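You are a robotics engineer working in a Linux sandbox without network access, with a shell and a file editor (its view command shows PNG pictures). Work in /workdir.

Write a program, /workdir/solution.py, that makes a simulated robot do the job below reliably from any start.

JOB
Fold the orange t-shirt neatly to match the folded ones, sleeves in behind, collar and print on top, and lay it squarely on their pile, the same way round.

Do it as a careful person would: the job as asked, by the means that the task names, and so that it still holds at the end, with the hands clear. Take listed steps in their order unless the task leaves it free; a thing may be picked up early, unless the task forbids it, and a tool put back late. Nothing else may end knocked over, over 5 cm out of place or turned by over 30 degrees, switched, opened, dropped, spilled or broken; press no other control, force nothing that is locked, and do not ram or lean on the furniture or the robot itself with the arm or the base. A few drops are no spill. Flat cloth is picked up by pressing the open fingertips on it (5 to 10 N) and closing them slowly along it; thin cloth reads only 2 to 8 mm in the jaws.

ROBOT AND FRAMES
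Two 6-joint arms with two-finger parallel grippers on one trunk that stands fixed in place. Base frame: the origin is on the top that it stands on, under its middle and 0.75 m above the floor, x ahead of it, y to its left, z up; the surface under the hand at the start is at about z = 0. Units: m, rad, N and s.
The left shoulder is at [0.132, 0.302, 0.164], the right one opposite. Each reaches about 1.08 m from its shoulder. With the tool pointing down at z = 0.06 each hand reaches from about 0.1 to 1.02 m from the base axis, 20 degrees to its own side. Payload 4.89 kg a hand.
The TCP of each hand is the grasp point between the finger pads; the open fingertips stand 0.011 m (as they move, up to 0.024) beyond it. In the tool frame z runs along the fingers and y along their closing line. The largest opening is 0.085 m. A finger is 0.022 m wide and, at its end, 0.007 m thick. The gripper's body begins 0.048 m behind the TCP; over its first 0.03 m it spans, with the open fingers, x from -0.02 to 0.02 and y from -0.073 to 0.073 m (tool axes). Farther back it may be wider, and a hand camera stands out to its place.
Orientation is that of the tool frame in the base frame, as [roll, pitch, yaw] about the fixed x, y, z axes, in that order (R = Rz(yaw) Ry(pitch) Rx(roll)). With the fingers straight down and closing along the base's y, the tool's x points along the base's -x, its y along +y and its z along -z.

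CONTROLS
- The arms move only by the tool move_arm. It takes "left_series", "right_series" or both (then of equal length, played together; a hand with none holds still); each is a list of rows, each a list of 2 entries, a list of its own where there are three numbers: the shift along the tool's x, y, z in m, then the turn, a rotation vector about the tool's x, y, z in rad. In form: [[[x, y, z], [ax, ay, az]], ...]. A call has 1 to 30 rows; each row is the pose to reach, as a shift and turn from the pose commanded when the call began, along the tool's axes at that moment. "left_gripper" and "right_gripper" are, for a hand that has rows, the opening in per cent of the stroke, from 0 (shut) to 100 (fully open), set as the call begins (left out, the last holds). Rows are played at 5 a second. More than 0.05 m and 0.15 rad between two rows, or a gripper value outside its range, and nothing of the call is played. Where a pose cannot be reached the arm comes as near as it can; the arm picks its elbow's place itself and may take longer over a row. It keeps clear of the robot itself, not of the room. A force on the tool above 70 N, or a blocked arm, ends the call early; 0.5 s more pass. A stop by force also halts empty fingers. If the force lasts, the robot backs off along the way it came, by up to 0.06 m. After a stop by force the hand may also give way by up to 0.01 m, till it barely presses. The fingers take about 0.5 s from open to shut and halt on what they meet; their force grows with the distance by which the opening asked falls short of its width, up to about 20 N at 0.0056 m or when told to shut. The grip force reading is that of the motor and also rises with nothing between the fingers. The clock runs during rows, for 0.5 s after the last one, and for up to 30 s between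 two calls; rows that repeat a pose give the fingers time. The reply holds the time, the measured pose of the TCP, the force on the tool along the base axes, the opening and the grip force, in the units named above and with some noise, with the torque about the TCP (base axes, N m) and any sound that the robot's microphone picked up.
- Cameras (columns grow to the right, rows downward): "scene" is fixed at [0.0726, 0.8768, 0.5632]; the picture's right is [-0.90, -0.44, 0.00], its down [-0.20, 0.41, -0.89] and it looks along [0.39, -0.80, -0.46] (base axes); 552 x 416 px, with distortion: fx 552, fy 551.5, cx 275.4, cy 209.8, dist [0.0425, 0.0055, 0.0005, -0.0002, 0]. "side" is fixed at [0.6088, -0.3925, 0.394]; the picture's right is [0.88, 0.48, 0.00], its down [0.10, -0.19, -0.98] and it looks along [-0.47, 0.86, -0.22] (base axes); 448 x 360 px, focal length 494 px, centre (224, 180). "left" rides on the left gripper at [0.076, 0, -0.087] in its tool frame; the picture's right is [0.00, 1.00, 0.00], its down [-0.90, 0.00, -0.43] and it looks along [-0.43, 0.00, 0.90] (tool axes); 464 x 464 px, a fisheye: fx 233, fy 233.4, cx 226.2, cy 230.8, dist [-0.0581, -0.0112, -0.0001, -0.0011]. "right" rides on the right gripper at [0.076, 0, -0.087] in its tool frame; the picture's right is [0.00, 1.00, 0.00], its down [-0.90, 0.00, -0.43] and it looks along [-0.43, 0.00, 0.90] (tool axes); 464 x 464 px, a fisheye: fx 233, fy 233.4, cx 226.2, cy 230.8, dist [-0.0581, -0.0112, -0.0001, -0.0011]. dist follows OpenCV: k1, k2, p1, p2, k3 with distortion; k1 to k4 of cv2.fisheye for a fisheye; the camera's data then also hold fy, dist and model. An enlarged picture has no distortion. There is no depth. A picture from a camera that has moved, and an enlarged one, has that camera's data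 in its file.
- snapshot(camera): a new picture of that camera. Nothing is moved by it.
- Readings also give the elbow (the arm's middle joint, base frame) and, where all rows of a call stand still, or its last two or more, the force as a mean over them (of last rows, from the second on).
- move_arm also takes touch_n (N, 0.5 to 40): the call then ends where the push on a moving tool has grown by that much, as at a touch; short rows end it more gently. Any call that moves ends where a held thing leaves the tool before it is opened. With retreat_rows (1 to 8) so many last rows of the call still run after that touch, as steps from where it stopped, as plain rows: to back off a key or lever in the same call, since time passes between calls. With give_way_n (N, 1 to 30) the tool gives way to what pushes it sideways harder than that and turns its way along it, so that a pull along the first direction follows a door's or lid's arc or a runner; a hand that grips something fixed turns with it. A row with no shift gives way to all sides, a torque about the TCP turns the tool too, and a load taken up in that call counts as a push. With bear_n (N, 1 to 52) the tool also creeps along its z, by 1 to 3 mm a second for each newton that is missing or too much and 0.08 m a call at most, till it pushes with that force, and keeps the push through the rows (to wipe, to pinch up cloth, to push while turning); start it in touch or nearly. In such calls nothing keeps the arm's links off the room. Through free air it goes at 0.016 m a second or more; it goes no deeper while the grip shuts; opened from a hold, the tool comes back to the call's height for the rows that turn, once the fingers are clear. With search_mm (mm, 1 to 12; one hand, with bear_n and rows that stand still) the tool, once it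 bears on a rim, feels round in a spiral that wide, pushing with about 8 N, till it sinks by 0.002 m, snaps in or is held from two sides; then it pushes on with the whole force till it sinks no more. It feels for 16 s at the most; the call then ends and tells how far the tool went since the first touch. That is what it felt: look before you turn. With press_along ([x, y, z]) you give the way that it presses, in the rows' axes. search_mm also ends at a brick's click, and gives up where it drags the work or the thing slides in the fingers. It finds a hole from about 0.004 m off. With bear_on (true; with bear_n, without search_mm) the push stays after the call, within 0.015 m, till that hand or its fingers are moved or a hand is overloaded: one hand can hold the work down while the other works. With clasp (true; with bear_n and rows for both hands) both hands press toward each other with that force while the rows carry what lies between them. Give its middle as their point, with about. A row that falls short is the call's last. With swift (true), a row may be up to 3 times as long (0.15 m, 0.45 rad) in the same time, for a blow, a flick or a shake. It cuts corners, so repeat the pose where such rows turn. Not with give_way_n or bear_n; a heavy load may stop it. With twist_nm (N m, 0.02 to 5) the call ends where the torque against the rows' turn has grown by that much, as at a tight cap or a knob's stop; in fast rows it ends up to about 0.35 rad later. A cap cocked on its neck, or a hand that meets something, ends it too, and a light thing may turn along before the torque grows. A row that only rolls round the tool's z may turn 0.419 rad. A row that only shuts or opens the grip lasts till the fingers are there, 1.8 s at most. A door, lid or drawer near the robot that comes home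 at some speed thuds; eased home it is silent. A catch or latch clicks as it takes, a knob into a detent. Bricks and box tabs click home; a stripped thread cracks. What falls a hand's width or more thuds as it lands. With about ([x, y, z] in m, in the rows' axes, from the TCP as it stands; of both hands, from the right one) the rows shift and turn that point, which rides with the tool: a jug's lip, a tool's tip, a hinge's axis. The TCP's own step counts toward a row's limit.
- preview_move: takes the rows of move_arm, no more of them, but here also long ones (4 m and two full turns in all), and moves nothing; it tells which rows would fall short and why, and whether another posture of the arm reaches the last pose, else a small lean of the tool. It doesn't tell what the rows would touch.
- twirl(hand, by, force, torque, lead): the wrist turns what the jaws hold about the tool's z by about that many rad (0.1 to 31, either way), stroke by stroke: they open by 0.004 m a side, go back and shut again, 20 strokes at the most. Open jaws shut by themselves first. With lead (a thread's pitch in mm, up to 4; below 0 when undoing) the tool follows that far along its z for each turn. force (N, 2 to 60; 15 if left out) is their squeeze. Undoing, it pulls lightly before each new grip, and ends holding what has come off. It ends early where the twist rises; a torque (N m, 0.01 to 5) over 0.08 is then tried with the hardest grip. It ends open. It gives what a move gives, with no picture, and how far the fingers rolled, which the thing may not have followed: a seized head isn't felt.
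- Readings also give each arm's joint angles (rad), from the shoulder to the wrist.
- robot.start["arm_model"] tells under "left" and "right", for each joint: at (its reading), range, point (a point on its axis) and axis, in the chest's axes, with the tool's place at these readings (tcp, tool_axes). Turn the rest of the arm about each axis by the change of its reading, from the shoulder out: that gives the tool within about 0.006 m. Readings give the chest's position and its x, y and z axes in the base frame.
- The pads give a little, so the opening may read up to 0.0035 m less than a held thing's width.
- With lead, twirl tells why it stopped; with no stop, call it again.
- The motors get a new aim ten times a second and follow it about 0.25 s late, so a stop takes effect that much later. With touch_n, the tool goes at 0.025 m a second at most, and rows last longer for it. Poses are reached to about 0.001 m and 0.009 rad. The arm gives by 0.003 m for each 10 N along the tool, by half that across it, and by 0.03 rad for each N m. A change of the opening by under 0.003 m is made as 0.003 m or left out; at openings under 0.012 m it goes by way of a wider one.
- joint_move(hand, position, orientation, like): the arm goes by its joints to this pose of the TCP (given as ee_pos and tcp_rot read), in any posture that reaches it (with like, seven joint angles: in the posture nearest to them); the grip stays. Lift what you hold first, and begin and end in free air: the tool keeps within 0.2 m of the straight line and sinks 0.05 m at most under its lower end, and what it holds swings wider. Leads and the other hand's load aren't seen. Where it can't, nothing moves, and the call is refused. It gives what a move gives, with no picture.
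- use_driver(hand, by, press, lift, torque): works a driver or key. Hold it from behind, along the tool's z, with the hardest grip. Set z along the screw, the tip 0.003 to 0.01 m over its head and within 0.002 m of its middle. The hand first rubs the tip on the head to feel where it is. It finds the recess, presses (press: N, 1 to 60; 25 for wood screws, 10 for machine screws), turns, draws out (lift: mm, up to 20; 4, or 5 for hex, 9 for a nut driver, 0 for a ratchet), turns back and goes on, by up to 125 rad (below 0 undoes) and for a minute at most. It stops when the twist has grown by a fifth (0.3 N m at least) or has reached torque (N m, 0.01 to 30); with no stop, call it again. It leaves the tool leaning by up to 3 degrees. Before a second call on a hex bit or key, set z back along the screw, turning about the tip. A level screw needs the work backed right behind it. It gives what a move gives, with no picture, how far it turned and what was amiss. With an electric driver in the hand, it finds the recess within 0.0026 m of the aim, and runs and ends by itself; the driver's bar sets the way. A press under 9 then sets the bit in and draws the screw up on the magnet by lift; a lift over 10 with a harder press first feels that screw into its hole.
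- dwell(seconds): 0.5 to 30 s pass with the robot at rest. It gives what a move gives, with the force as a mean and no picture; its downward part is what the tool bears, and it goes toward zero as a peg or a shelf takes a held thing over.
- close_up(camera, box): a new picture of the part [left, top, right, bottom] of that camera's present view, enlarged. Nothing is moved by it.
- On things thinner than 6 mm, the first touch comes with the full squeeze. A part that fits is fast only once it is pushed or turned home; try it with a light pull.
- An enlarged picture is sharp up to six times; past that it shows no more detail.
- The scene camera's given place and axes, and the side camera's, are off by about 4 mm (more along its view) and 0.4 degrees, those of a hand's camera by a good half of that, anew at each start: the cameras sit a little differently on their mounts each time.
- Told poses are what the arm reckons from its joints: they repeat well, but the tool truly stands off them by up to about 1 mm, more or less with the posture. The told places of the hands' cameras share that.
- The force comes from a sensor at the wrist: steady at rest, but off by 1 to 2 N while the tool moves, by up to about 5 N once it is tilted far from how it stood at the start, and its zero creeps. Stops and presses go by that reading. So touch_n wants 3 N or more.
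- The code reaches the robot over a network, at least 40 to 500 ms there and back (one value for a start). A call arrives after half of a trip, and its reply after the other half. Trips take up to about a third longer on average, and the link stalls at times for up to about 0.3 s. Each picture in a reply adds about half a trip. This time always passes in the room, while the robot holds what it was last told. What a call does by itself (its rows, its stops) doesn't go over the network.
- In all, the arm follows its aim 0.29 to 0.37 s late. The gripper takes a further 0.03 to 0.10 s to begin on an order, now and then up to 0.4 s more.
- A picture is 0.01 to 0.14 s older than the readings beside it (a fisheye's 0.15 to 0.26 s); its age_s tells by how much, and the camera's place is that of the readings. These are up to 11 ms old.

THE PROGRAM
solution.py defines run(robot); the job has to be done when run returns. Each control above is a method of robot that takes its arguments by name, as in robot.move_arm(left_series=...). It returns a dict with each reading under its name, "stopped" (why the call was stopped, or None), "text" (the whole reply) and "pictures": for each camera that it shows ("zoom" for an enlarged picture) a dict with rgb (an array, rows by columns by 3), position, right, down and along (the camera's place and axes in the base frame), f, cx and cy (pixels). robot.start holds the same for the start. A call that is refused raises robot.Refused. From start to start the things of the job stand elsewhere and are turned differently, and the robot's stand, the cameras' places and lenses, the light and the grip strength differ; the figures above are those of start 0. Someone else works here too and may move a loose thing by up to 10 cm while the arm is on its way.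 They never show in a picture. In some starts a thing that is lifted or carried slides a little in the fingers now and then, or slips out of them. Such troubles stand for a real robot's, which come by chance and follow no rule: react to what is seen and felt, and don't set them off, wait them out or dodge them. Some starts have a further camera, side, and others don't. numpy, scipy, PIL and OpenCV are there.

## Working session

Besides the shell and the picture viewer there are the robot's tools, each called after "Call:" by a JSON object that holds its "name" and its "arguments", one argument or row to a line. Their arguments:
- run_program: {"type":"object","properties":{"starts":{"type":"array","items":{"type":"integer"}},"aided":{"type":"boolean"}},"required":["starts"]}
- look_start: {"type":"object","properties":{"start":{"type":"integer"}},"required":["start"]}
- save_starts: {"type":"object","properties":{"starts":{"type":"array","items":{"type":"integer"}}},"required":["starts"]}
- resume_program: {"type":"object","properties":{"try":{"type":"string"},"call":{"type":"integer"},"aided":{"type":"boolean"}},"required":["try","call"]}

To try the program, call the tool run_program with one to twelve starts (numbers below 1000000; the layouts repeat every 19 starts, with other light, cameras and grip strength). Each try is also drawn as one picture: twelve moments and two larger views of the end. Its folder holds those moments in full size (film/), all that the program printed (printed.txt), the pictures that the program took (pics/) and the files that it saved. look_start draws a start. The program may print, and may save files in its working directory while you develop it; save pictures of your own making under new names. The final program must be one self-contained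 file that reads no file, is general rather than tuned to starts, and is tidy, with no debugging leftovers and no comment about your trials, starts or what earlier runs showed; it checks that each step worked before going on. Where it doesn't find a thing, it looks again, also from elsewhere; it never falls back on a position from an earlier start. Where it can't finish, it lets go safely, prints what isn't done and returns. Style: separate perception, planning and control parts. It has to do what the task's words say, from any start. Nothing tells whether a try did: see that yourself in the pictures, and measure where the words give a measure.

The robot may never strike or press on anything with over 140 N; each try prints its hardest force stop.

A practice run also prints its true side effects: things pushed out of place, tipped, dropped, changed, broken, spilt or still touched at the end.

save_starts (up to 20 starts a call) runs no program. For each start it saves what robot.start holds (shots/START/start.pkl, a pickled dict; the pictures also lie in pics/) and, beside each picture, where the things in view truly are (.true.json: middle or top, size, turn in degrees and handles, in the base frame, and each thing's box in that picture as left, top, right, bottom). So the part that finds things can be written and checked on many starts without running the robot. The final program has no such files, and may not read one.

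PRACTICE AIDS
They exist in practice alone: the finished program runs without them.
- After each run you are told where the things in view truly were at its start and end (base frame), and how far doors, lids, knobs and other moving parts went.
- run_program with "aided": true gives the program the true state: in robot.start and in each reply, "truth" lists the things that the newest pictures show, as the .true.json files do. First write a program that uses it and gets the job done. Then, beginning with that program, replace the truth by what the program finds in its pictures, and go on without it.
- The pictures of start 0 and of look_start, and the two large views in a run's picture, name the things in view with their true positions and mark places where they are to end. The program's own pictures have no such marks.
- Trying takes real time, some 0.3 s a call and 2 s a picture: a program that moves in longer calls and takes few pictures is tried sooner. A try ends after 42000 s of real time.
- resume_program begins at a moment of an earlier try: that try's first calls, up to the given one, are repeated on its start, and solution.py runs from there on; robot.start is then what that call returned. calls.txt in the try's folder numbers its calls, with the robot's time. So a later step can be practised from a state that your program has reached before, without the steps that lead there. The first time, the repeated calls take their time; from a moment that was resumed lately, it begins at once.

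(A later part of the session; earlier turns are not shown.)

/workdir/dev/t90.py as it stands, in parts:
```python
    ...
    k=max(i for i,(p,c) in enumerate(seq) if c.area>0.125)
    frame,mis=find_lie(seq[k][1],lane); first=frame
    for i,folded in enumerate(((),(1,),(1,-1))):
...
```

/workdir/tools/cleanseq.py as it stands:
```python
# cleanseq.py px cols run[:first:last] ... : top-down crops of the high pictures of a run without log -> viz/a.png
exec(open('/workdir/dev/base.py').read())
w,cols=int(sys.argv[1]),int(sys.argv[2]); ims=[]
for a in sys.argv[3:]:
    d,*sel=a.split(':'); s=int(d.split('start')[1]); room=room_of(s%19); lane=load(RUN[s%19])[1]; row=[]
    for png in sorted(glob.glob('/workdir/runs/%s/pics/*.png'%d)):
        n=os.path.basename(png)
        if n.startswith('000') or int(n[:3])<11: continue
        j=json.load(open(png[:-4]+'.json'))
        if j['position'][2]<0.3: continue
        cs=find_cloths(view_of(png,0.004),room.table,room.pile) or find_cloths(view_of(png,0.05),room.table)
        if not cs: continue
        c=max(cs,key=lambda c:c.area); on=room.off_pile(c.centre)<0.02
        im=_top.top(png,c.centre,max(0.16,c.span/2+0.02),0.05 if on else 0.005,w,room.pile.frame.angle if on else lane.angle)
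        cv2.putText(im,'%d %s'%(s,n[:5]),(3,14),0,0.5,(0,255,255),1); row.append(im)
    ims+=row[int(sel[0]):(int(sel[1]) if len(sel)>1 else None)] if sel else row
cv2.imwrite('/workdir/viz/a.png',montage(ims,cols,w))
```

Call:
{"name": "run_program", "arguments": {
  "starts": [1012,1013,1014,1015,1016,1017,1018,1019,1020,1021,1022,1023]
}}

```text
start 1012: the program ran to its end; ended at 226 s after 98 calls; force stops 0; side effects: none; picture: runs/047_start1012/film.png
truly, at the start (base frame, m): orange t-shirt middle [0.396, 0.334, 0.034], its own corners (two of the hem, then the upper outer ends) [[0.467, 0.37, 0.001], [0.406, 0.331, 0.001], [0.308, 0.4, 0.001], [0.469, 0.3, 0.001]], the middle of its top edge [0.316, 0.312, 0.01], 18% lying open; window handle middle [0.779, 0.006, 0.377], turned to 0.0 degrees (shut 0.0, open 90.0)
truly, at the end (base frame, m): orange t-shirt middle [0.109, -0.195, 0.054], its own corners (two of the hem, then the upper outer ends) [[0.206, -0.174, 0.056], [0.194, -0.242, 0.052], [0.109, -0.238, 0.055], [0.116, -0.213, 0.051]], the middle of its top edge [0.21, -0.233, 0.054], 26% lying open; folded orange t-shirt middle [0.107, -0.196, 0.031], turned -113.0 degrees; folded orange t-shirt middle [0.113, -0.194, 0.01], turned -116.0 degrees; red plug middle [0.212, -0.441, 0.007], turned 90.0 degrees; red plug middle [0.212, -0.483, 0.007], turned 90.0 degrees; synthesizer level knob middle [0.308, -0.814, 0.064], turned to 135.0 degrees (shut 0.0, open 270.0); red patch lead middle [0.341, -0.462, 0.003]; green plug middle [0.212, -0.524, 0.007], turned 90.0 degrees; synthesizer decay knob middle [0.308, -0.758, 0.064], turned to 135.0 degrees (shut 0.0, open 270.0); patch synthesizer middle [0.252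, -0.73, 0.029], turned -90.0 degrees
truly, parts that move: window handle turns from 0 (shut) to 90 (open) degrees: 0 at the start, 0 to 0 on the way, 0 at the end; window sash turns from 0 (shut) to 80 (open) degrees: 0 at the start, 0 to 0 on the way, 0 at the end; synthesizer tune knob turns from 0 (shut) to 270 (open) degrees: 135 at the start, 135 to 135 on the way, 135 at the end; synthesizer speed knob turns from 0 (shut) to 270 (open) degrees: 135 at the start, 135 to 135 on the way, 135 at the end; synthesizer level knob turns from 0 (shut) to 270 (open) degrees: 135 at the start, 135 to 135 on the way, 135 at the end; synthesizer decay knob turns from 0 (shut) to 270 (open) degrees: 135 at the start, 135 to 135 on the way, 135 at the end

start 1013: the program ran to its end; ended at 264 s after 107 calls; force stops 0; side effects: none; picture: runs/047_start1013/film.png
truly, at the start (base frame, m): orange t-shirt middle [0.302, 0.142, 0.034], its own corners (two of the hem, then the upper outer ends) [[0.349, 0.077, 0.001], [0.301, 0.131, 0.001], [0.353, 0.238, 0.001], [0.28, 0.064, 0.001]], the middle of its top edge [0.267, 0.217, 0.01], 18% lying open; window handle middle [0.414, -0.405, 0.377], turned to 0.0 degrees (shut 0.0, open 90.0)
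truly, at the end (base frame, m): orange t-shirt middle [-0.242, -0.025, 0.054], its own corners (two of the hem, then the upper outer ends) [[-0.155, -0.059, 0.052], [-0.173, -0.099, 0.059], [-0.289, -0.089, 0.05], [-0.232, -0.023, 0.046]], the middle of its top edge [-0.176, -0.098, 0.062], 27% lying open; folded orange t-shirt middle [-0.24, -0.024, 0.031], turned -133.0 degrees; folded orange t-shirt middle [-0.232, -0.028, 0.01], turned -135.0 degrees
truly, parts that move: window handle turns from 0 (shut) to 90 (open) degrees: 0 at the start, 0 to 0 on the way, 0 at the end; synthesizer tune knob turns from 0 (shut) to 270 (open) degrees: 135 at the start, 135 to 135 on the way, 135 at the end; synthesizer speed knob turns from 0 (shut) to 270 (open) degrees: 135 at the start, 135 to 135 on the way, 135 at the end

start 1014: the program ran to its end; ended at 291 s after 102 calls; force stops 0; side effects: none; picture: runs/047_start1014/film.png
truly, at the start (base frame, m): orange t-shirt middle [0.245, 0.155, 0.034], its own corners (two of the hem, then the upper outer ends) [[0.301, 0.099, 0.001], [0.245, 0.144, 0.001], [0.28, 0.259, 0.001], [0.235, 0.075, 0.001]], the middle of its top edge [0.198, 0.224, 0.01], 18% lying open
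truly, at the end (base frame, m): orange t-shirt middle [-0.288, -0.056, 0.055], its own corners (two of the hem, then the upper outer ends) [[-0.188, -0.058, 0.066], [-0.215, -0.129, 0.05], [-0.311, -0.117, 0.061], [-0.327, -0.034, 0.056]], the middle of its top edge [-0.195, -0.075, 0.068], 26% lying open; folded orange t-shirt middle [-0.287, -0.05, 0.031], turned -101.0 degrees; folded orange t-shirt middle [-0.282, -0.053, 0.01], turned -104.0 degrees; red plug middle [-0.374, -0.32, 0.007], turned 45.0 degrees
truly, parts that move: window handle turns from 0 (shut) to 90 (open) degrees: 0 at the start, 0 to 0 on the way, 0 at the end; window sash turns from 0 (shut) to 80 (open) degrees: 0 at the start, 0 to 0 on the way, 0 at the end; synthesizer tune knob turns from 0 (shut) to 270 (open) degrees: 135 at the start, 135 to 135 on the way, 135 at the end; synthesizer speed knob turns from 0 (shut) to 270 (open) degrees: 135 at the start, 135 to 135 on the way, 135 at the end

start 1015: the program ran to its end; ended at 258 s after 108 calls; force stops 0; side effects: none; picture: runs/047_start1015/film.png
truly, at the start (base frame, m): orange t-shirt middle [0.34, 0.191, 0.034], its own corners (two of the hem, then the upper outer ends) [[0.389, 0.128, 0.001], [0.34, 0.18, 0.001], [0.389, 0.289, 0.001], [0.32, 0.112, 0.001]], the middle of its top edge [0.304, 0.265, 0.009], 18% lying open; window handle middle [0.414, -0.405, 0.377], turned to 0.0 degrees (shut 0.0, open 90.0)
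truly, at the end (base frame, m): orange t-shirt middle [-0.214, -0.099, 0.054], its own corners (two of the hem, then the upper outer ends) [[-0.136, -0.157, 0.055], [-0.167, -0.176, 0.051], [-0.263, -0.125, 0.051], [-0.184, -0.061, 0.051]], the middle of its top edge [-0.149, -0.173, 0.056], 25% lying open; folded orange t-shirt middle [-0.206, -0.097, 0.031], turned -134.0 degrees; folded orange t-shirt middle [-0.198, -0.102, 0.01], turned -135.0 degrees; red plug middle [-0.304, -0.32, 0.007], turned 45.0 degrees; red plug middle [-0.333, -0.35, 0.007], turned 45.0 degrees; window handle middle [0.414, -0.405, 0.377], turned to 0.0 degrees (shut 0.0, open 90.0); green plug middle [-0.362, -0.379, 0.007], turned 45.0 degrees; green plug middle [-0.392, -0.408, 0.007], turned 45.0 degrees; red patch lead middle [-0.227, -0.427, 0.003]
truly, parts that move: window handle turns from 0 (shut) to 90 (open) degrees: 0 at the start, 0 to 0 on the way, 0 at the end; synthesizer tune knob turns from 0 (shut) to 270 (open) degrees: 135 at the start, 135 to 135 on the way, 135 at the end; synthesizer speed knob turns from 0 (shut) to 270 (open) degrees: 135 at the start, 135 to 135 on the way, 135 at the end; synthesizer decay knob turns from 0 (shut) to 270 (open) degrees: 135 at the start, 135 to 135 on the way, 135 at the end

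start 1016: the program ran to its end; ended at 235 s after 96 calls; force stops 0; side effects: none; picture: runs/047_start1016/film.png
truly, at the start (base frame, m): orange t-shirt middle [0.306, 0.127, 0.034], its own corners (two of the hem, then the upper outer ends) [[0.349, 0.06, 0.001], [0.304, 0.116, 0.001], [0.363, 0.22, 0.001], [0.279, 0.051, 0.001]], the middle of its top edge [0.276, 0.204, 0.009], 18% lying open; window handle middle [0.414, -0.405, 0.377], turned to 0.0 degrees (shut 0.0, open 90.0)
truly, at the end (base frame, m): orange t-shirt middle [-0.217, -0.071, 0.054], its own corners (two of the hem, then the upper outer ends) [[-0.135, -0.096, 0.05], [-0.133, -0.129, 0.051], [-0.253, -0.117, 0.05], [-0.213, -0.03, 0.051]], the middle of its top edge [-0.127, -0.117, 0.054], 27% lying open; folded orange t-shirt middle [-0.215, -0.064, 0.031], turned -117.0 degrees; folded orange t-shirt middle [-0.206, -0.065, 0.01], turned -118.0 degrees; red plug middle [-0.304, -0.32, 0.007], turned 45.0 degrees; red plug middle [-0.333, -0.35, 0.007], turned 45.0 degrees; red patch lead middle [-0.227, -0.427, 0.003]
truly, parts that move: window handle turns from 0 (shut) to 90 (open) degrees: 0 at the start, 0 to 0 on the way, 0 at the end; window sash turns from 0 (shut) to 80 (open) degrees: 0 at the start, 0 to 0 on the way, 0 at the end

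start 1017: the program ran to its end; ended at 267 s after 106 calls; force stops 0; side effects: none; picture: runs/047_start1017/film.png
truly, at the start (base frame, m): orange t-shirt middle [0.331, 0.11, 0.034], its own corners (two of the hem, then the upper outer ends) [[0.394, 0.061, 0.001], [0.333, 0.099, 0.001], [0.355, 0.217, 0.001], [0.331, 0.029, 0.001]], the middle of its top edge [0.278, 0.173, 0.01], 18% lying open; window handle middle [0.414, -0.405, 0.377], turned to 0.0 degrees (shut 0.0, open 90.0)
truly, at the end (base frame, m): orange t-shirt middle [-0.217, -0.067, 0.054], its own corners (two of the hem, then the upper outer ends) [[-0.113, -0.073, 0.05], [-0.129, -0.135, 0.063], [-0.256, -0.104, 0.05], [-0.224, -0.055, 0.046]], the middle of its top edge [-0.13, -0.111, 0.055], 27% lying open; folded orange t-shirt middle [-0.207, -0.076, 0.031], turned -123.0 degrees; folded orange t-shirt middle [-0.195, -0.076, 0.01], turned -124.0 degrees; red plug middle [-0.304, -0.32, 0.007], turned 45.0 degrees; window handle middle [0.414, -0.405, 0.377], turned to 0.0 degrees (shut 0.0, open 90.0); red plug middle [-0.333, -0.35, 0.007], turned 45.0 degrees; red patch lead middle [-0.227, -0.427, 0.003]
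truly, parts that move: window handle turns from 0 (shut) to 90 (open) degrees: 0 at the start, 0 to 0 on the way, 0 at the end

start 1018: the program ran to its end; ended at 269 s after 112 calls; force stops 0; side effects: none; picture: runs/047_start1018/film.png
truly, at the start (base frame, m): orange t-shirt middle [0.32, 0.118, 0.034], its own corners (two of the hem, then the upper outer ends) [[0.361, 0.05, 0.001], [0.318, 0.107, 0.001], [0.379, 0.21, 0.001], [0.291, 0.042, 0.001]], the middle of its top edge [0.292, 0.196, 0.01], 18% lying open; window handle middle [0.414, -0.405, 0.377], turned to 0.0 degrees (shut 0.0, open 90.0)
truly, at the end (base frame, m): orange t-shirt middle [-0.235, -0.065, 0.054], its own corners (two of the hem, then the upper outer ends) [[-0.141, -0.093, 0.05], [-0.169, -0.139, 0.056], [-0.297, -0.109, 0.058], [-0.237, -0.099, 0.051]], the middle of its top edge [-0.16, -0.134, 0.057], 27% lying open; folded orange t-shirt middle [-0.237, -0.07, 0.031], turned -128.0 degrees; folded orange t-shirt middle [-0.226, -0.072, 0.01], turned -130.0 degrees; red plug middle [-0.304, -0.32, 0.007], turned 45.0 degrees; window handle middle [0.414, -0.405, 0.377], turned to 0.0 degrees (shut 0.0, open 90.0); red plug middle [-0.333, -0.35, 0.007], turned 45.0 degrees; red patch lead middle [-0.227, -0.427, 0.003]; green plug middle [-0.362, -0.379, 0.007], turned 45.0 degrees
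truly, parts that move: window handle turns from 0 (shut) to 90 (open) degrees: 0 at the start, 0 to 0 on the way, 0 at the end; window sash turns from 0 (shut) to 80 (open) degrees: 0 at the start, 0 to 0 on the way, 0 at the end; synthesizer tune knob turns from 0 (shut) to 270 (open) degrees: 135 at the start, 135 to 135 on the way, 135 at the end; synthesizer speed knob turns from 0 (shut) to 270 (open) degrees: 135 at the start, 135 to 135 on the way, 135 at the end

start 1019: the program ran to its end; ended at 284 s after 105 calls; force stops 0; side effects: none; picture: runs/047_start1019/film.png
truly, at the start (base frame, m): orange t-shirt middle [0.449, 0.492, 0.034], its own corners (two of the hem, then the upper outer ends) [[0.526, 0.512, 0.001], [0.459, 0.487, 0.001], [0.378, 0.575, 0.001], [0.514, 0.442, 0.001]], the middle of its top edge [0.367, 0.487, 0.01], 18% lying open; window handle middle [0.829, 0.156, 0.377], turned to 0.0 degrees (shut 0.0, open 90.0)
truly, at the end (base frame, m): orange t-shirt middle [0.172, -0.085, 0.053], its own corners (two of the hem, then the upper outer ends) [[0.256, -0.076, 0.05], [0.274, -0.115, 0.052], [0.175, -0.129, 0.051], [0.163, -0.079, 0.047]], the middle of its top edge [0.275, -0.091, 0.051], 26% lying open; folded orange t-shirt middle [0.185, -0.069, 0.031], turned -89.0 degrees; folded orange t-shirt middle [0.193, -0.067, 0.01], turned -90.0 degrees; red plug middle [0.262, -0.291, 0.007], turned 90.0 degrees; red patch lead middle [0.391, -0.312, 0.003]
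truly, parts that move: window handle turns from 0 (shut) to 90 (open) degrees: 0 at the start, 0 to 0 on the way, 0 at the end; synthesizer tune knob turns from 0 (shut) to 270 (open) degrees: 135 at the start, 135 to 135 on the way, 135 at the end; window sash turns from 0 (shut) to 80 (open) degrees: 0 at the start, 0 to 0 on the way, 0 at the end; synthesizer speed knob turns from 0 (shut) to 270 (open) degrees: 135 at the start, 135 to 135 on the way, 135 at the end; synthesizer decay knob turns from 0 (shut) to 270 (open) degrees: 135 at the start, 135 to 135 on the way, 135 at the end

start 1020: the program ran to its end; ended at 238 s after 95 calls; force stops 0; side effects: none; picture: runs/047_start1020/film.png
truly, at the start (base frame, m): orange t-shirt middle [0.273, 0.338, 0.034], its own corners (two of the hem, then the upper outer ends) [[0.346, 0.368, 0.001], [0.283, 0.334, 0.001], [0.19, 0.41, 0.001], [0.344, 0.298, 0.001]], the middle of its top edge [0.192, 0.321, 0.01], 18% lying open; window handle middle [0.779, 0.006, 0.377], turned to 0.0 degrees (shut 0.0, open 90.0)
truly, at the end (base frame, m): orange t-shirt middle [0.133, -0.21, 0.054], its own corners (two of the hem, then the upper outer ends) [[0.221, -0.216, 0.058], [0.212, -0.24, 0.055], [0.121, -0.255, 0.052], [0.131, -0.179, 0.05]], the middle of its top edge [0.234, -0.239, 0.048], 26% lying open; folded orange t-shirt middle [0.135, -0.206, 0.031], turned -110.0 degrees; folded orange t-shirt middle [0.141, -0.206, 0.01], turned -112.0 degrees; red plug middle [0.212, -0.441, 0.007], turned 90.0 degrees; red plug middle [0.212, -0.483, 0.007], turned 90.0 degrees
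truly, parts that move: window handle turns from 0 (shut) to 90 (open) degrees: 0 at the start, 0 to 0 on the way, 0 at the end; window sash turns from 0 (shut) to 80 (open) degrees: 0 at the start, 0 to 0 on the way, 0 at the end; synthesizer tune knob turns from 0 (shut) to 270 (open) degrees: 135 at the start, 135 to 135 on the way, 135 at the end

start 1021: the program ran to its end; ended at 264 s after 107 calls; force stops 0; side effects: none; picture: runs/047_start1021/film.png
truly, at the start (base frame, m): orange t-shirt middle [0.335, 0.188, 0.034], its own corners (two of the hem, then the upper outer ends) [[0.392, 0.133, 0.001], [0.335, 0.177, 0.001], [0.368, 0.293, 0.001], [0.326, 0.108, 0.001]], the middle of its top edge [0.287, 0.256, 0.01], 18% lying open
truly, at the end (base frame, m): orange t-shirt middle [-0.247, -0.03, 0.054], its own corners (two of the hem, then the upper outer ends) [[-0.145, -0.062, 0.053], [-0.173, -0.092, 0.054], [-0.256, -0.077, 0.053], [-0.267, -0.059, 0.05]], the middle of its top edge [-0.161, -0.074, 0.047], 26% lying open; folded orange t-shirt middle [-0.235, -0.04, 0.031], turned -125.0 degrees; folded orange t-shirt middle [-0.222, -0.04, 0.01], turned -126.0 degrees; red plug middle [-0.304, -0.32, 0.007], turned 45.0 degrees; red plug middle [-0.333, -0.35, 0.007], turned 45.0 degrees
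truly, parts that move: window handle turns from 0 (shut) to 90 (open) degrees: 0 at the start, 0 to 0 on the way, 0 at the end; window sash turns from 0 (shut) to 80 (open) degrees: 0 at the start, 0 to 0 on the way, 0 at the end; synthesizer tune knob turns from 0 (shut) to 270 (open) degrees: 135 at the start, 135 to 135 on the way, 135 at the end

start 1022: the program ran to its end; ended at 304 s after 111 calls; force stops 0; side effects: none; picture: runs/047_start1022/film.png
truly, at the start (base frame, m): orange t-shirt middle [0.347, 0.184, 0.034], its own corners (two of the hem, then the upper outer ends) [[0.399, 0.123, 0.001], [0.347, 0.173, 0.001], [0.39, 0.284, 0.001], [0.331, 0.104, 0.001]], the middle of its top edge [0.306, 0.256, 0.01], 18% lying open; window handle middle [0.414, -0.334, 0.377], turned to 0.0 degrees (shut 0.0, open 90.0)
truly, at the end (base frame, m): orange t-shirt middle [-0.196, -0.045, 0.054], its own corners (two of the hem, then the upper outer ends) [[-0.102, -0.085, 0.055], [-0.144, -0.125, 0.056], [-0.241, -0.078, 0.051], [-0.198, -0.07, 0.052]], the middle of its top edge [-0.13, -0.124, 0.062], 25% lying open; folded orange t-shirt middle [-0.21, -0.04, 0.031], turned -142.0 degrees; folded orange t-shirt middle [-0.199, -0.063, 0.01], turned -145.0 degrees; red plug middle [-0.304, -0.249, 0.007], turned 45.0 degrees; red plug middle [-0.333, -0.279, 0.007], turned 45.0 degrees; red patch lead middle [-0.227, -0.356, 0.003]
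truly, parts that move: window handle turns from 0 (shut) to 90 (open) degrees: 0 at the start, 0 to 0 on the way, 0 at the end; window sash turns from 0 (shut) to 80 (open) degrees: 0 at the start, 0 to 0 on the way, 0 at the end; synthesizer tune knob turns from 0 (shut) to 270 (open) degrees: 135 at the start, 135 to 135 on the way, 135 at the end; synthesizer speed knob turns from 0 (shut) to 270 (open) degrees: 135 at the start, 135 to 135 on the way, 135 at the end; synthesizer decay knob turns from 0 (shut) to 270 (open) degrees: 135 at the start, 135 to 135 on the way, 135 at the end

start 1023: the program ran to its end; ended at 234 s after 99 calls; force stops 0; side effects: none; picture: runs/047_start1023/film.png
truly, at the start (base frame, m): orange t-shirt middle [0.318, 0.357, 0.034], its own corners (two of the hem, then the upper outer ends) [[0.397, 0.371, 0.001], [0.327, 0.351, 0.001], [0.253, 0.445, 0.001], [0.379, 0.303, 0.001]], the middle of its top edge [0.236, 0.358, 0.01], 18% lying open; window handle middle [0.779, 0.006, 0.377], turned to 0.0 degrees (shut 0.0, open 90.0)
truly, at the end (base frame, m): orange t-shirt middle [0.119, -0.186, 0.054], its own corners (two of the hem, then the upper outer ends) [[0.205, -0.143, 0.051], [0.207, -0.183, 0.054], [0.114, -0.239, 0.051], [0.129, -0.192, 0.051]], the middle of its top edge [0.222, -0.169, 0.05], 26% lying open; folded orange t-shirt middle [0.128, -0.183, 0.031], turned -76.0 degrees; folded orange t-shirt middle [0.136, -0.174, 0.01], turned -78.0 degrees; synthesizer level knob middle [0.308, -0.814, 0.064], turned to 135.0 degrees (shut 0.0, open 270.0); red plug middle [0.212, -0.441, 0.007], turned 90.0 degrees; synthesizer decay knob middle [0.308, -0.758, 0.064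], turned to 135.0 degrees (shut 0.0, open 270.0); red plug middle [0.212, -0.483, 0.007], turned 90.0 degrees
truly, parts that move: window handle turns from 0 (shut) to 90 (open) degrees: 0 at the start, 0 to 0 on the way, 0 at the end; window sash turns from 0 (shut) to 80 (open) degrees: 0 at the start, 0 to 0 on the way, 0 at the end; synthesizer tune knob turns from 0 (shut) to 270 (open) degrees: 135 at the start, 135 to 135 on the way, 135 at the end; synthesizer level knob turns from 0 (shut) to 270 (open) degrees: 135 at the start, 135 to 135 on the way, 135 at the end; synthesizer decay knob turns from 0 (shut) to 270 (open) degrees: 135 at the start, 135 to 135 on the way, 135 at the end; synthesizer speed knob turns from 0 (shut) to 270 (open) degrees: 135 at the start, 135 to 135 on the way, 135 at the end
```

```bash
cd /workdir; export OMP_NUM_THREADS=1 OPENBLAS_NUM_THREADS=1; cp solution.py dev/solution_v2.py; cat > dev/ends/047.txt <<'EOF'
1012 0.107 -0.196 -113 0.109 -0.195 0.21 -0.233
1013 -0.24 -0.024 -133 -0.242 -0.025 -0.176 -0.098
1014 -0.287 -0.05 -101 -0.288 -0.056 -0.195 -0.075
1015 -0.206 -0.097 -134 -0.214 -0.099 -0.149 -0.173
1016 -0.215 -0.064 -117 -0.217 -0.071 -0.127 -0.117
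1017 -0.207 -0.076 -123 -0.217 -0.067 -0.13 -0.111
1018 -0.237 -0.07 -128 -0.235 -0.065 -0.16 -0.134
1019 0.185 -0.069 -89 0.172 -0.085 0.275 -0.091
1020 0.135 -0.206 -110 0.133 -0.21 0.234 -0.239
1021 -0.235 -0.04 -125 -0.247 -0.03 -0.161 -0.074
1022 -0.21 -0.04 -142 -0.196 -0.045 -0.13 -0.124
1023 0.128 -0.183 -76 0.119 -0.186 0.222 -0.169
EOF
python tools/judge.py 047 400; cat > tools/calls.py <<'EOF'
import re,glob,sys
for d in sorted(glob.glob('/workdir/runs/%s_*'%sys.argv[1])):
    L=[l.split() for l in open(d+'/calls.txt') if l[:1].isdigit()]
    s=''.join('m' if l[3]=='move_arm' else '|' for l in L)
    print(d[-4:],len(L),L[-1][1],' '.join(str(len(x)) for x in s.split('|')),open(d+'/printed.txt').read().strip()[:100])
EOF
python tools/calls.py 047
```

```text
1012 L5  beyond edges collar/left/fold/right [ 0.008  0.004 -0.006 -0.002] size diff [0.002 0.003] turn 2 bulge 0.002 centre [0.001 0.002] neck y 0.006 (off own middle 0.000)
1013 L6  beyond edges collar/left/fold/right [-0.     0.001 -0.004  0.003] size diff [-0.004  0.004] turn 1 bulge 0.002 centre [-0.001 -0.002] neck y -0.010 (off own middle -0.009)
1014 L7  beyond edges collar/left/fold/right [ 0.009 -0.001 -0.007  0.012] size diff [0.003 0.012] turn -4 bulge 0.010 centre [ 0.    -0.006] neck y -0.007 (off own middle 0.005)
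1015 L8  beyond edges collar/left/fold/right [-0.008 -0.008 -0.002  0.008] size diff [-0.01 -0.  ] turn -1 bulge 0.003 centre [-0.004 -0.007] neck y -0.015 (off own middle -0.006)
1016 L9  beyond edges collar/left/fold/right [ 0.004  0.011 -0.007  0.012] size diff [-0.003  0.023] turn 2 bulge 0.003 centre [ 0.001 -0.007] neck y -0.007 (off own middle -0.005)
1017 L10 beyond edges collar/left/fold/right [-0.001  0.013  0.006  0.009] size diff [0.005 0.022] turn 5 bulge 0.009 centre [-0.013  0.002] neck y 0.013 (off own middle 0.007)
1018 L11 beyond edges collar/left/fold/right [ 0.002  0.007 -0.003 -0.003] size diff [-0.001  0.005] turn -1 bulge 0.004 centre [-0.002  0.005] neck y -0.003 (off own middle -0.008)
1019 L12 beyond edges collar/left/fold/right [-0.013 -0.006  0.     0.014] size diff [-0.012  0.007] turn -0 bulge 0.004 centre [-0.013 -0.016] neck y -0.024 (off own middle -0.013)
1020 L13 beyond edges collar/left/fold/right [ 0.002 -0.005 -0.009  0.003] size diff [-0.007 -0.002] turn -0 bulge 0.003 centre [-0.001 -0.004] neck y 0.003 (off own middle 0.008)
1021 L14 beyond edges collar/left/fold/right [-0.015  0.001  0.012  0.003] size diff [-0.003  0.004] turn 2 bulge 0.006 centre [-0.016  0.001] neck y 0.015 (off own middle 0.011)
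1022 L15 beyond edges collar/left/fold/right [ 0.01   0.012 -0.008 -0.005] size diff [0.002 0.007] turn 1 bulge 0.007 centre [0.013 0.008] neck y 0.011 (off own middle 0.005)
1023 L16 beyond edges collar/left/fold/right [-0.008 -0.    -0.     0.008] size diff [-0.008  0.007] turn -3 bulge 0.004 centre [-0.009 -0.001] neck y -0.009 (off own middle -0.000)
1012 98 226.4 1 0 1 1 1 1 6 1 8 1 8 1 6 1 7 1 7 1 1 4 1 4 12 0 
1013 107 263.9 1 0 1 1 1 1 7 1 8 1 8 1 6 1 7 1 6 1 1 6 1 1 1 3 1 4 9 0 
1014 102 290.8 1 0 1 1 1 1 7 2 8 1 8 1 6 1 7 1 6 1 1 4 1 4 11 3 0 
1015 108 257.5 1 0 1 1 1 1 7 1 8 1 8 1 6 1 6 1 6 1 1 6 1 1 1 3 1 4 11 0 
1016 96 234.8 1 0 1 1 1 1 7 1 8 1 8 1 6 1 6 1 6 1 1 4 1 4 11 0 
1017 106 266.4 1 0 1 1 1 1 7 1 8 1 8 1 7 1 7 1 6 1 1 6 1 3 1 4 11 0 
1018 112 269.1 1 0 1 1 1 1 7 1 9 1 8 1 7 1 7 1 7 1 1 6 1 1 1 3 1 4 11 0 
1019 105 283.6 1 0 1 1 1 1 7 2 9 1 8 1 6 1 6 1 7 1 1 4 1 4 1 1 11 1 0 
1020 95 238.1 1 0 1 1 1 1 6 1 8 1 8 1 6 1 6 1 6 1 1 4 1 4 11 0 
1021 107 263.7 1 0 1 1 1 1 7 1 9 1 8 1 6 1 7 1 7 1 1 6 1 3 1 4 11 0 
1022 111 304.0 1 0 1 1 1 1 7 2 9 1 8 1 6 1 6 1 6 1 1 7 1 1 1 3 1 4 11 0 
1023 99 233.6 1 0 1 1 1 1 7 1 9 1 8 1 7 1 7 1 7 1 1 3 1 4 11 0 
```

View /workdir/viz/a.png

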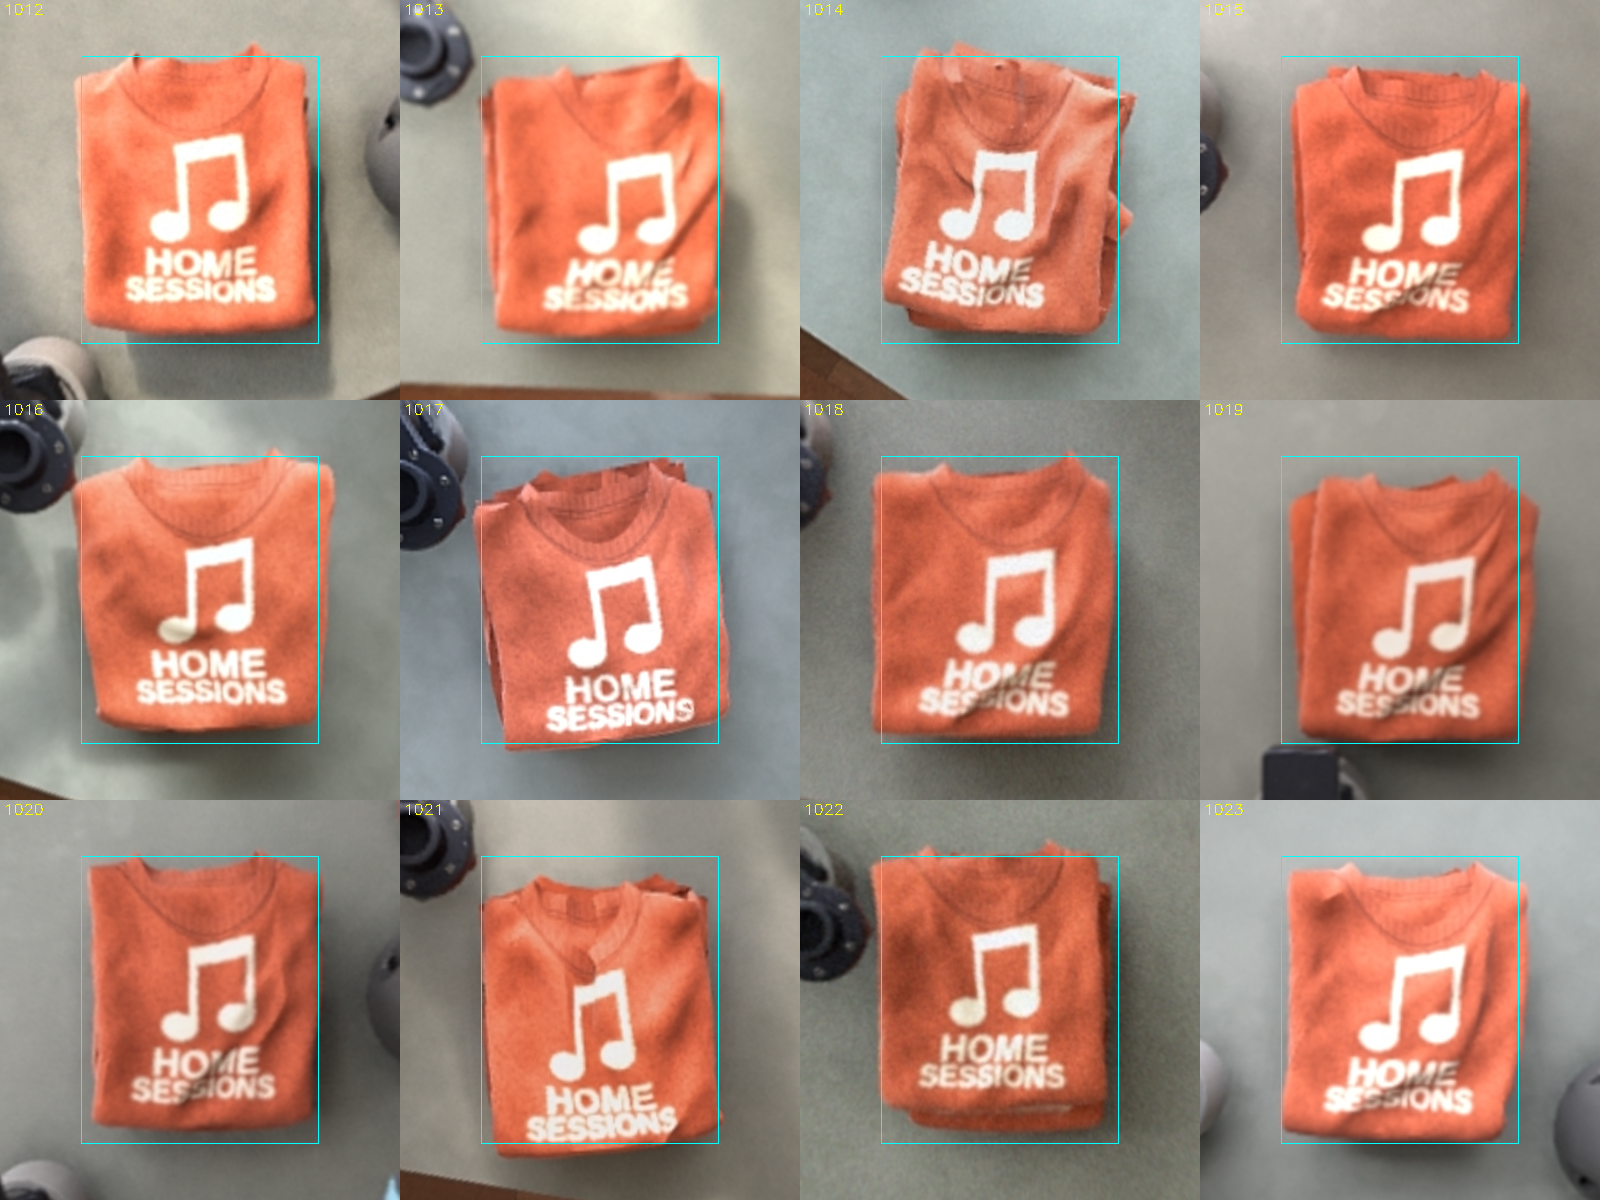

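```bash
cd /workdir; export OMP_NUM_THREADS=1 OPENBLAS_NUM_THREADS=1; cp viz/a.png viz/judge047.png; ls runs/047_start1014/pics/*.png | xargs -n1 basename | tr '\n' ' '; python tools/cleanseq.py 380 4 047_start1014
```

```text
000_left.png 000_right.png 000_scene.png 000_side.png 002_left.png 003_right.png 006_right.png 008_left.png 011_right.png 014_right.png 024_right.png 028_right.png 041_left.png 044_right.png 055_right.png 057_left.png 066_left.png 069_left.png 078_left.png 081_right.png 089_right.png 092_right.png 094_right.png 100_right.png 102_right.png 108_right.png 122_right.png 127_right.png 
```

View /workdir/viz/a.png

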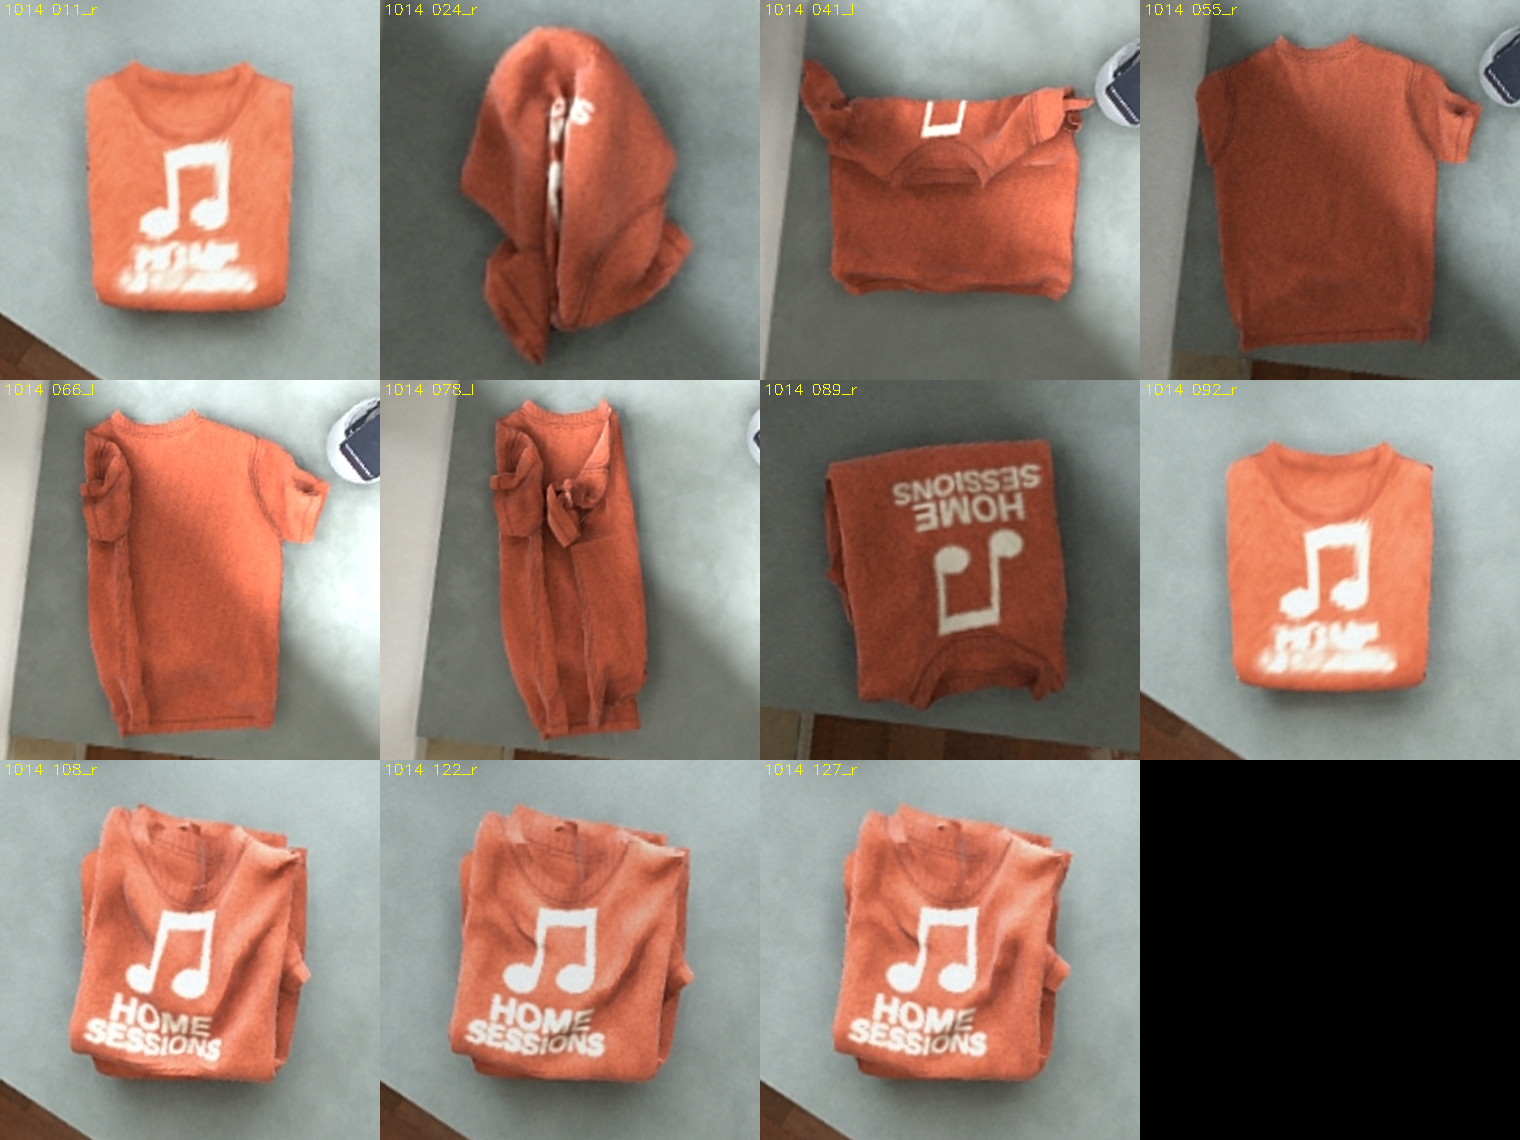

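```bash
cd /workdir; export OMP_NUM_THREADS=1 OPENBLAS_NUM_THREADS=1; sed -i 's/frame,mis=find_lie(seq\[k\]\[1\],lane); first=frame/frame,mis=find_lie(seq[k][1],lane); first=frame=plan_middle_line(seq[k][1],frame)/' dev/t90.py; python dev/t90.py 500 047_start1014 047_start1021; sed -n 50,72p runs/047_start1014/calls.txt; ls runs/047_start1014/film
```

```text
50 153.9 s move_arm
51 154.1 s snapshot
52 167.6 s move_arm
53 167.7 s snapshot
54 169.4 s move_arm
55 170.3 s move_arm
56 171.9 s move_arm
57 174.8 s move_arm
58 176.0 s move_arm
59 177.3 s move_arm
60 180.2 s move_arm
61 180.4 s snapshot
62 197.0 s move_arm
63 197.1 s snapshot
64 198.8 s move_arm
65 200.3 s move_arm
66 204.7 s move_arm
67 206.0 s move_arm
68 207.4 s move_arm
69 210.3 s move_arm
70 210.4 s snapshot
71 219.7 s move_arm
72 219.9 s snapshot
00_0s.png
01_15s.png
02_71s.png
03_86s.png
04_101s.png
05_128s.png
06_143s.png
07_177s.png
08_207s.png
09_232s.png
10_273s.png
11_291s.png
```

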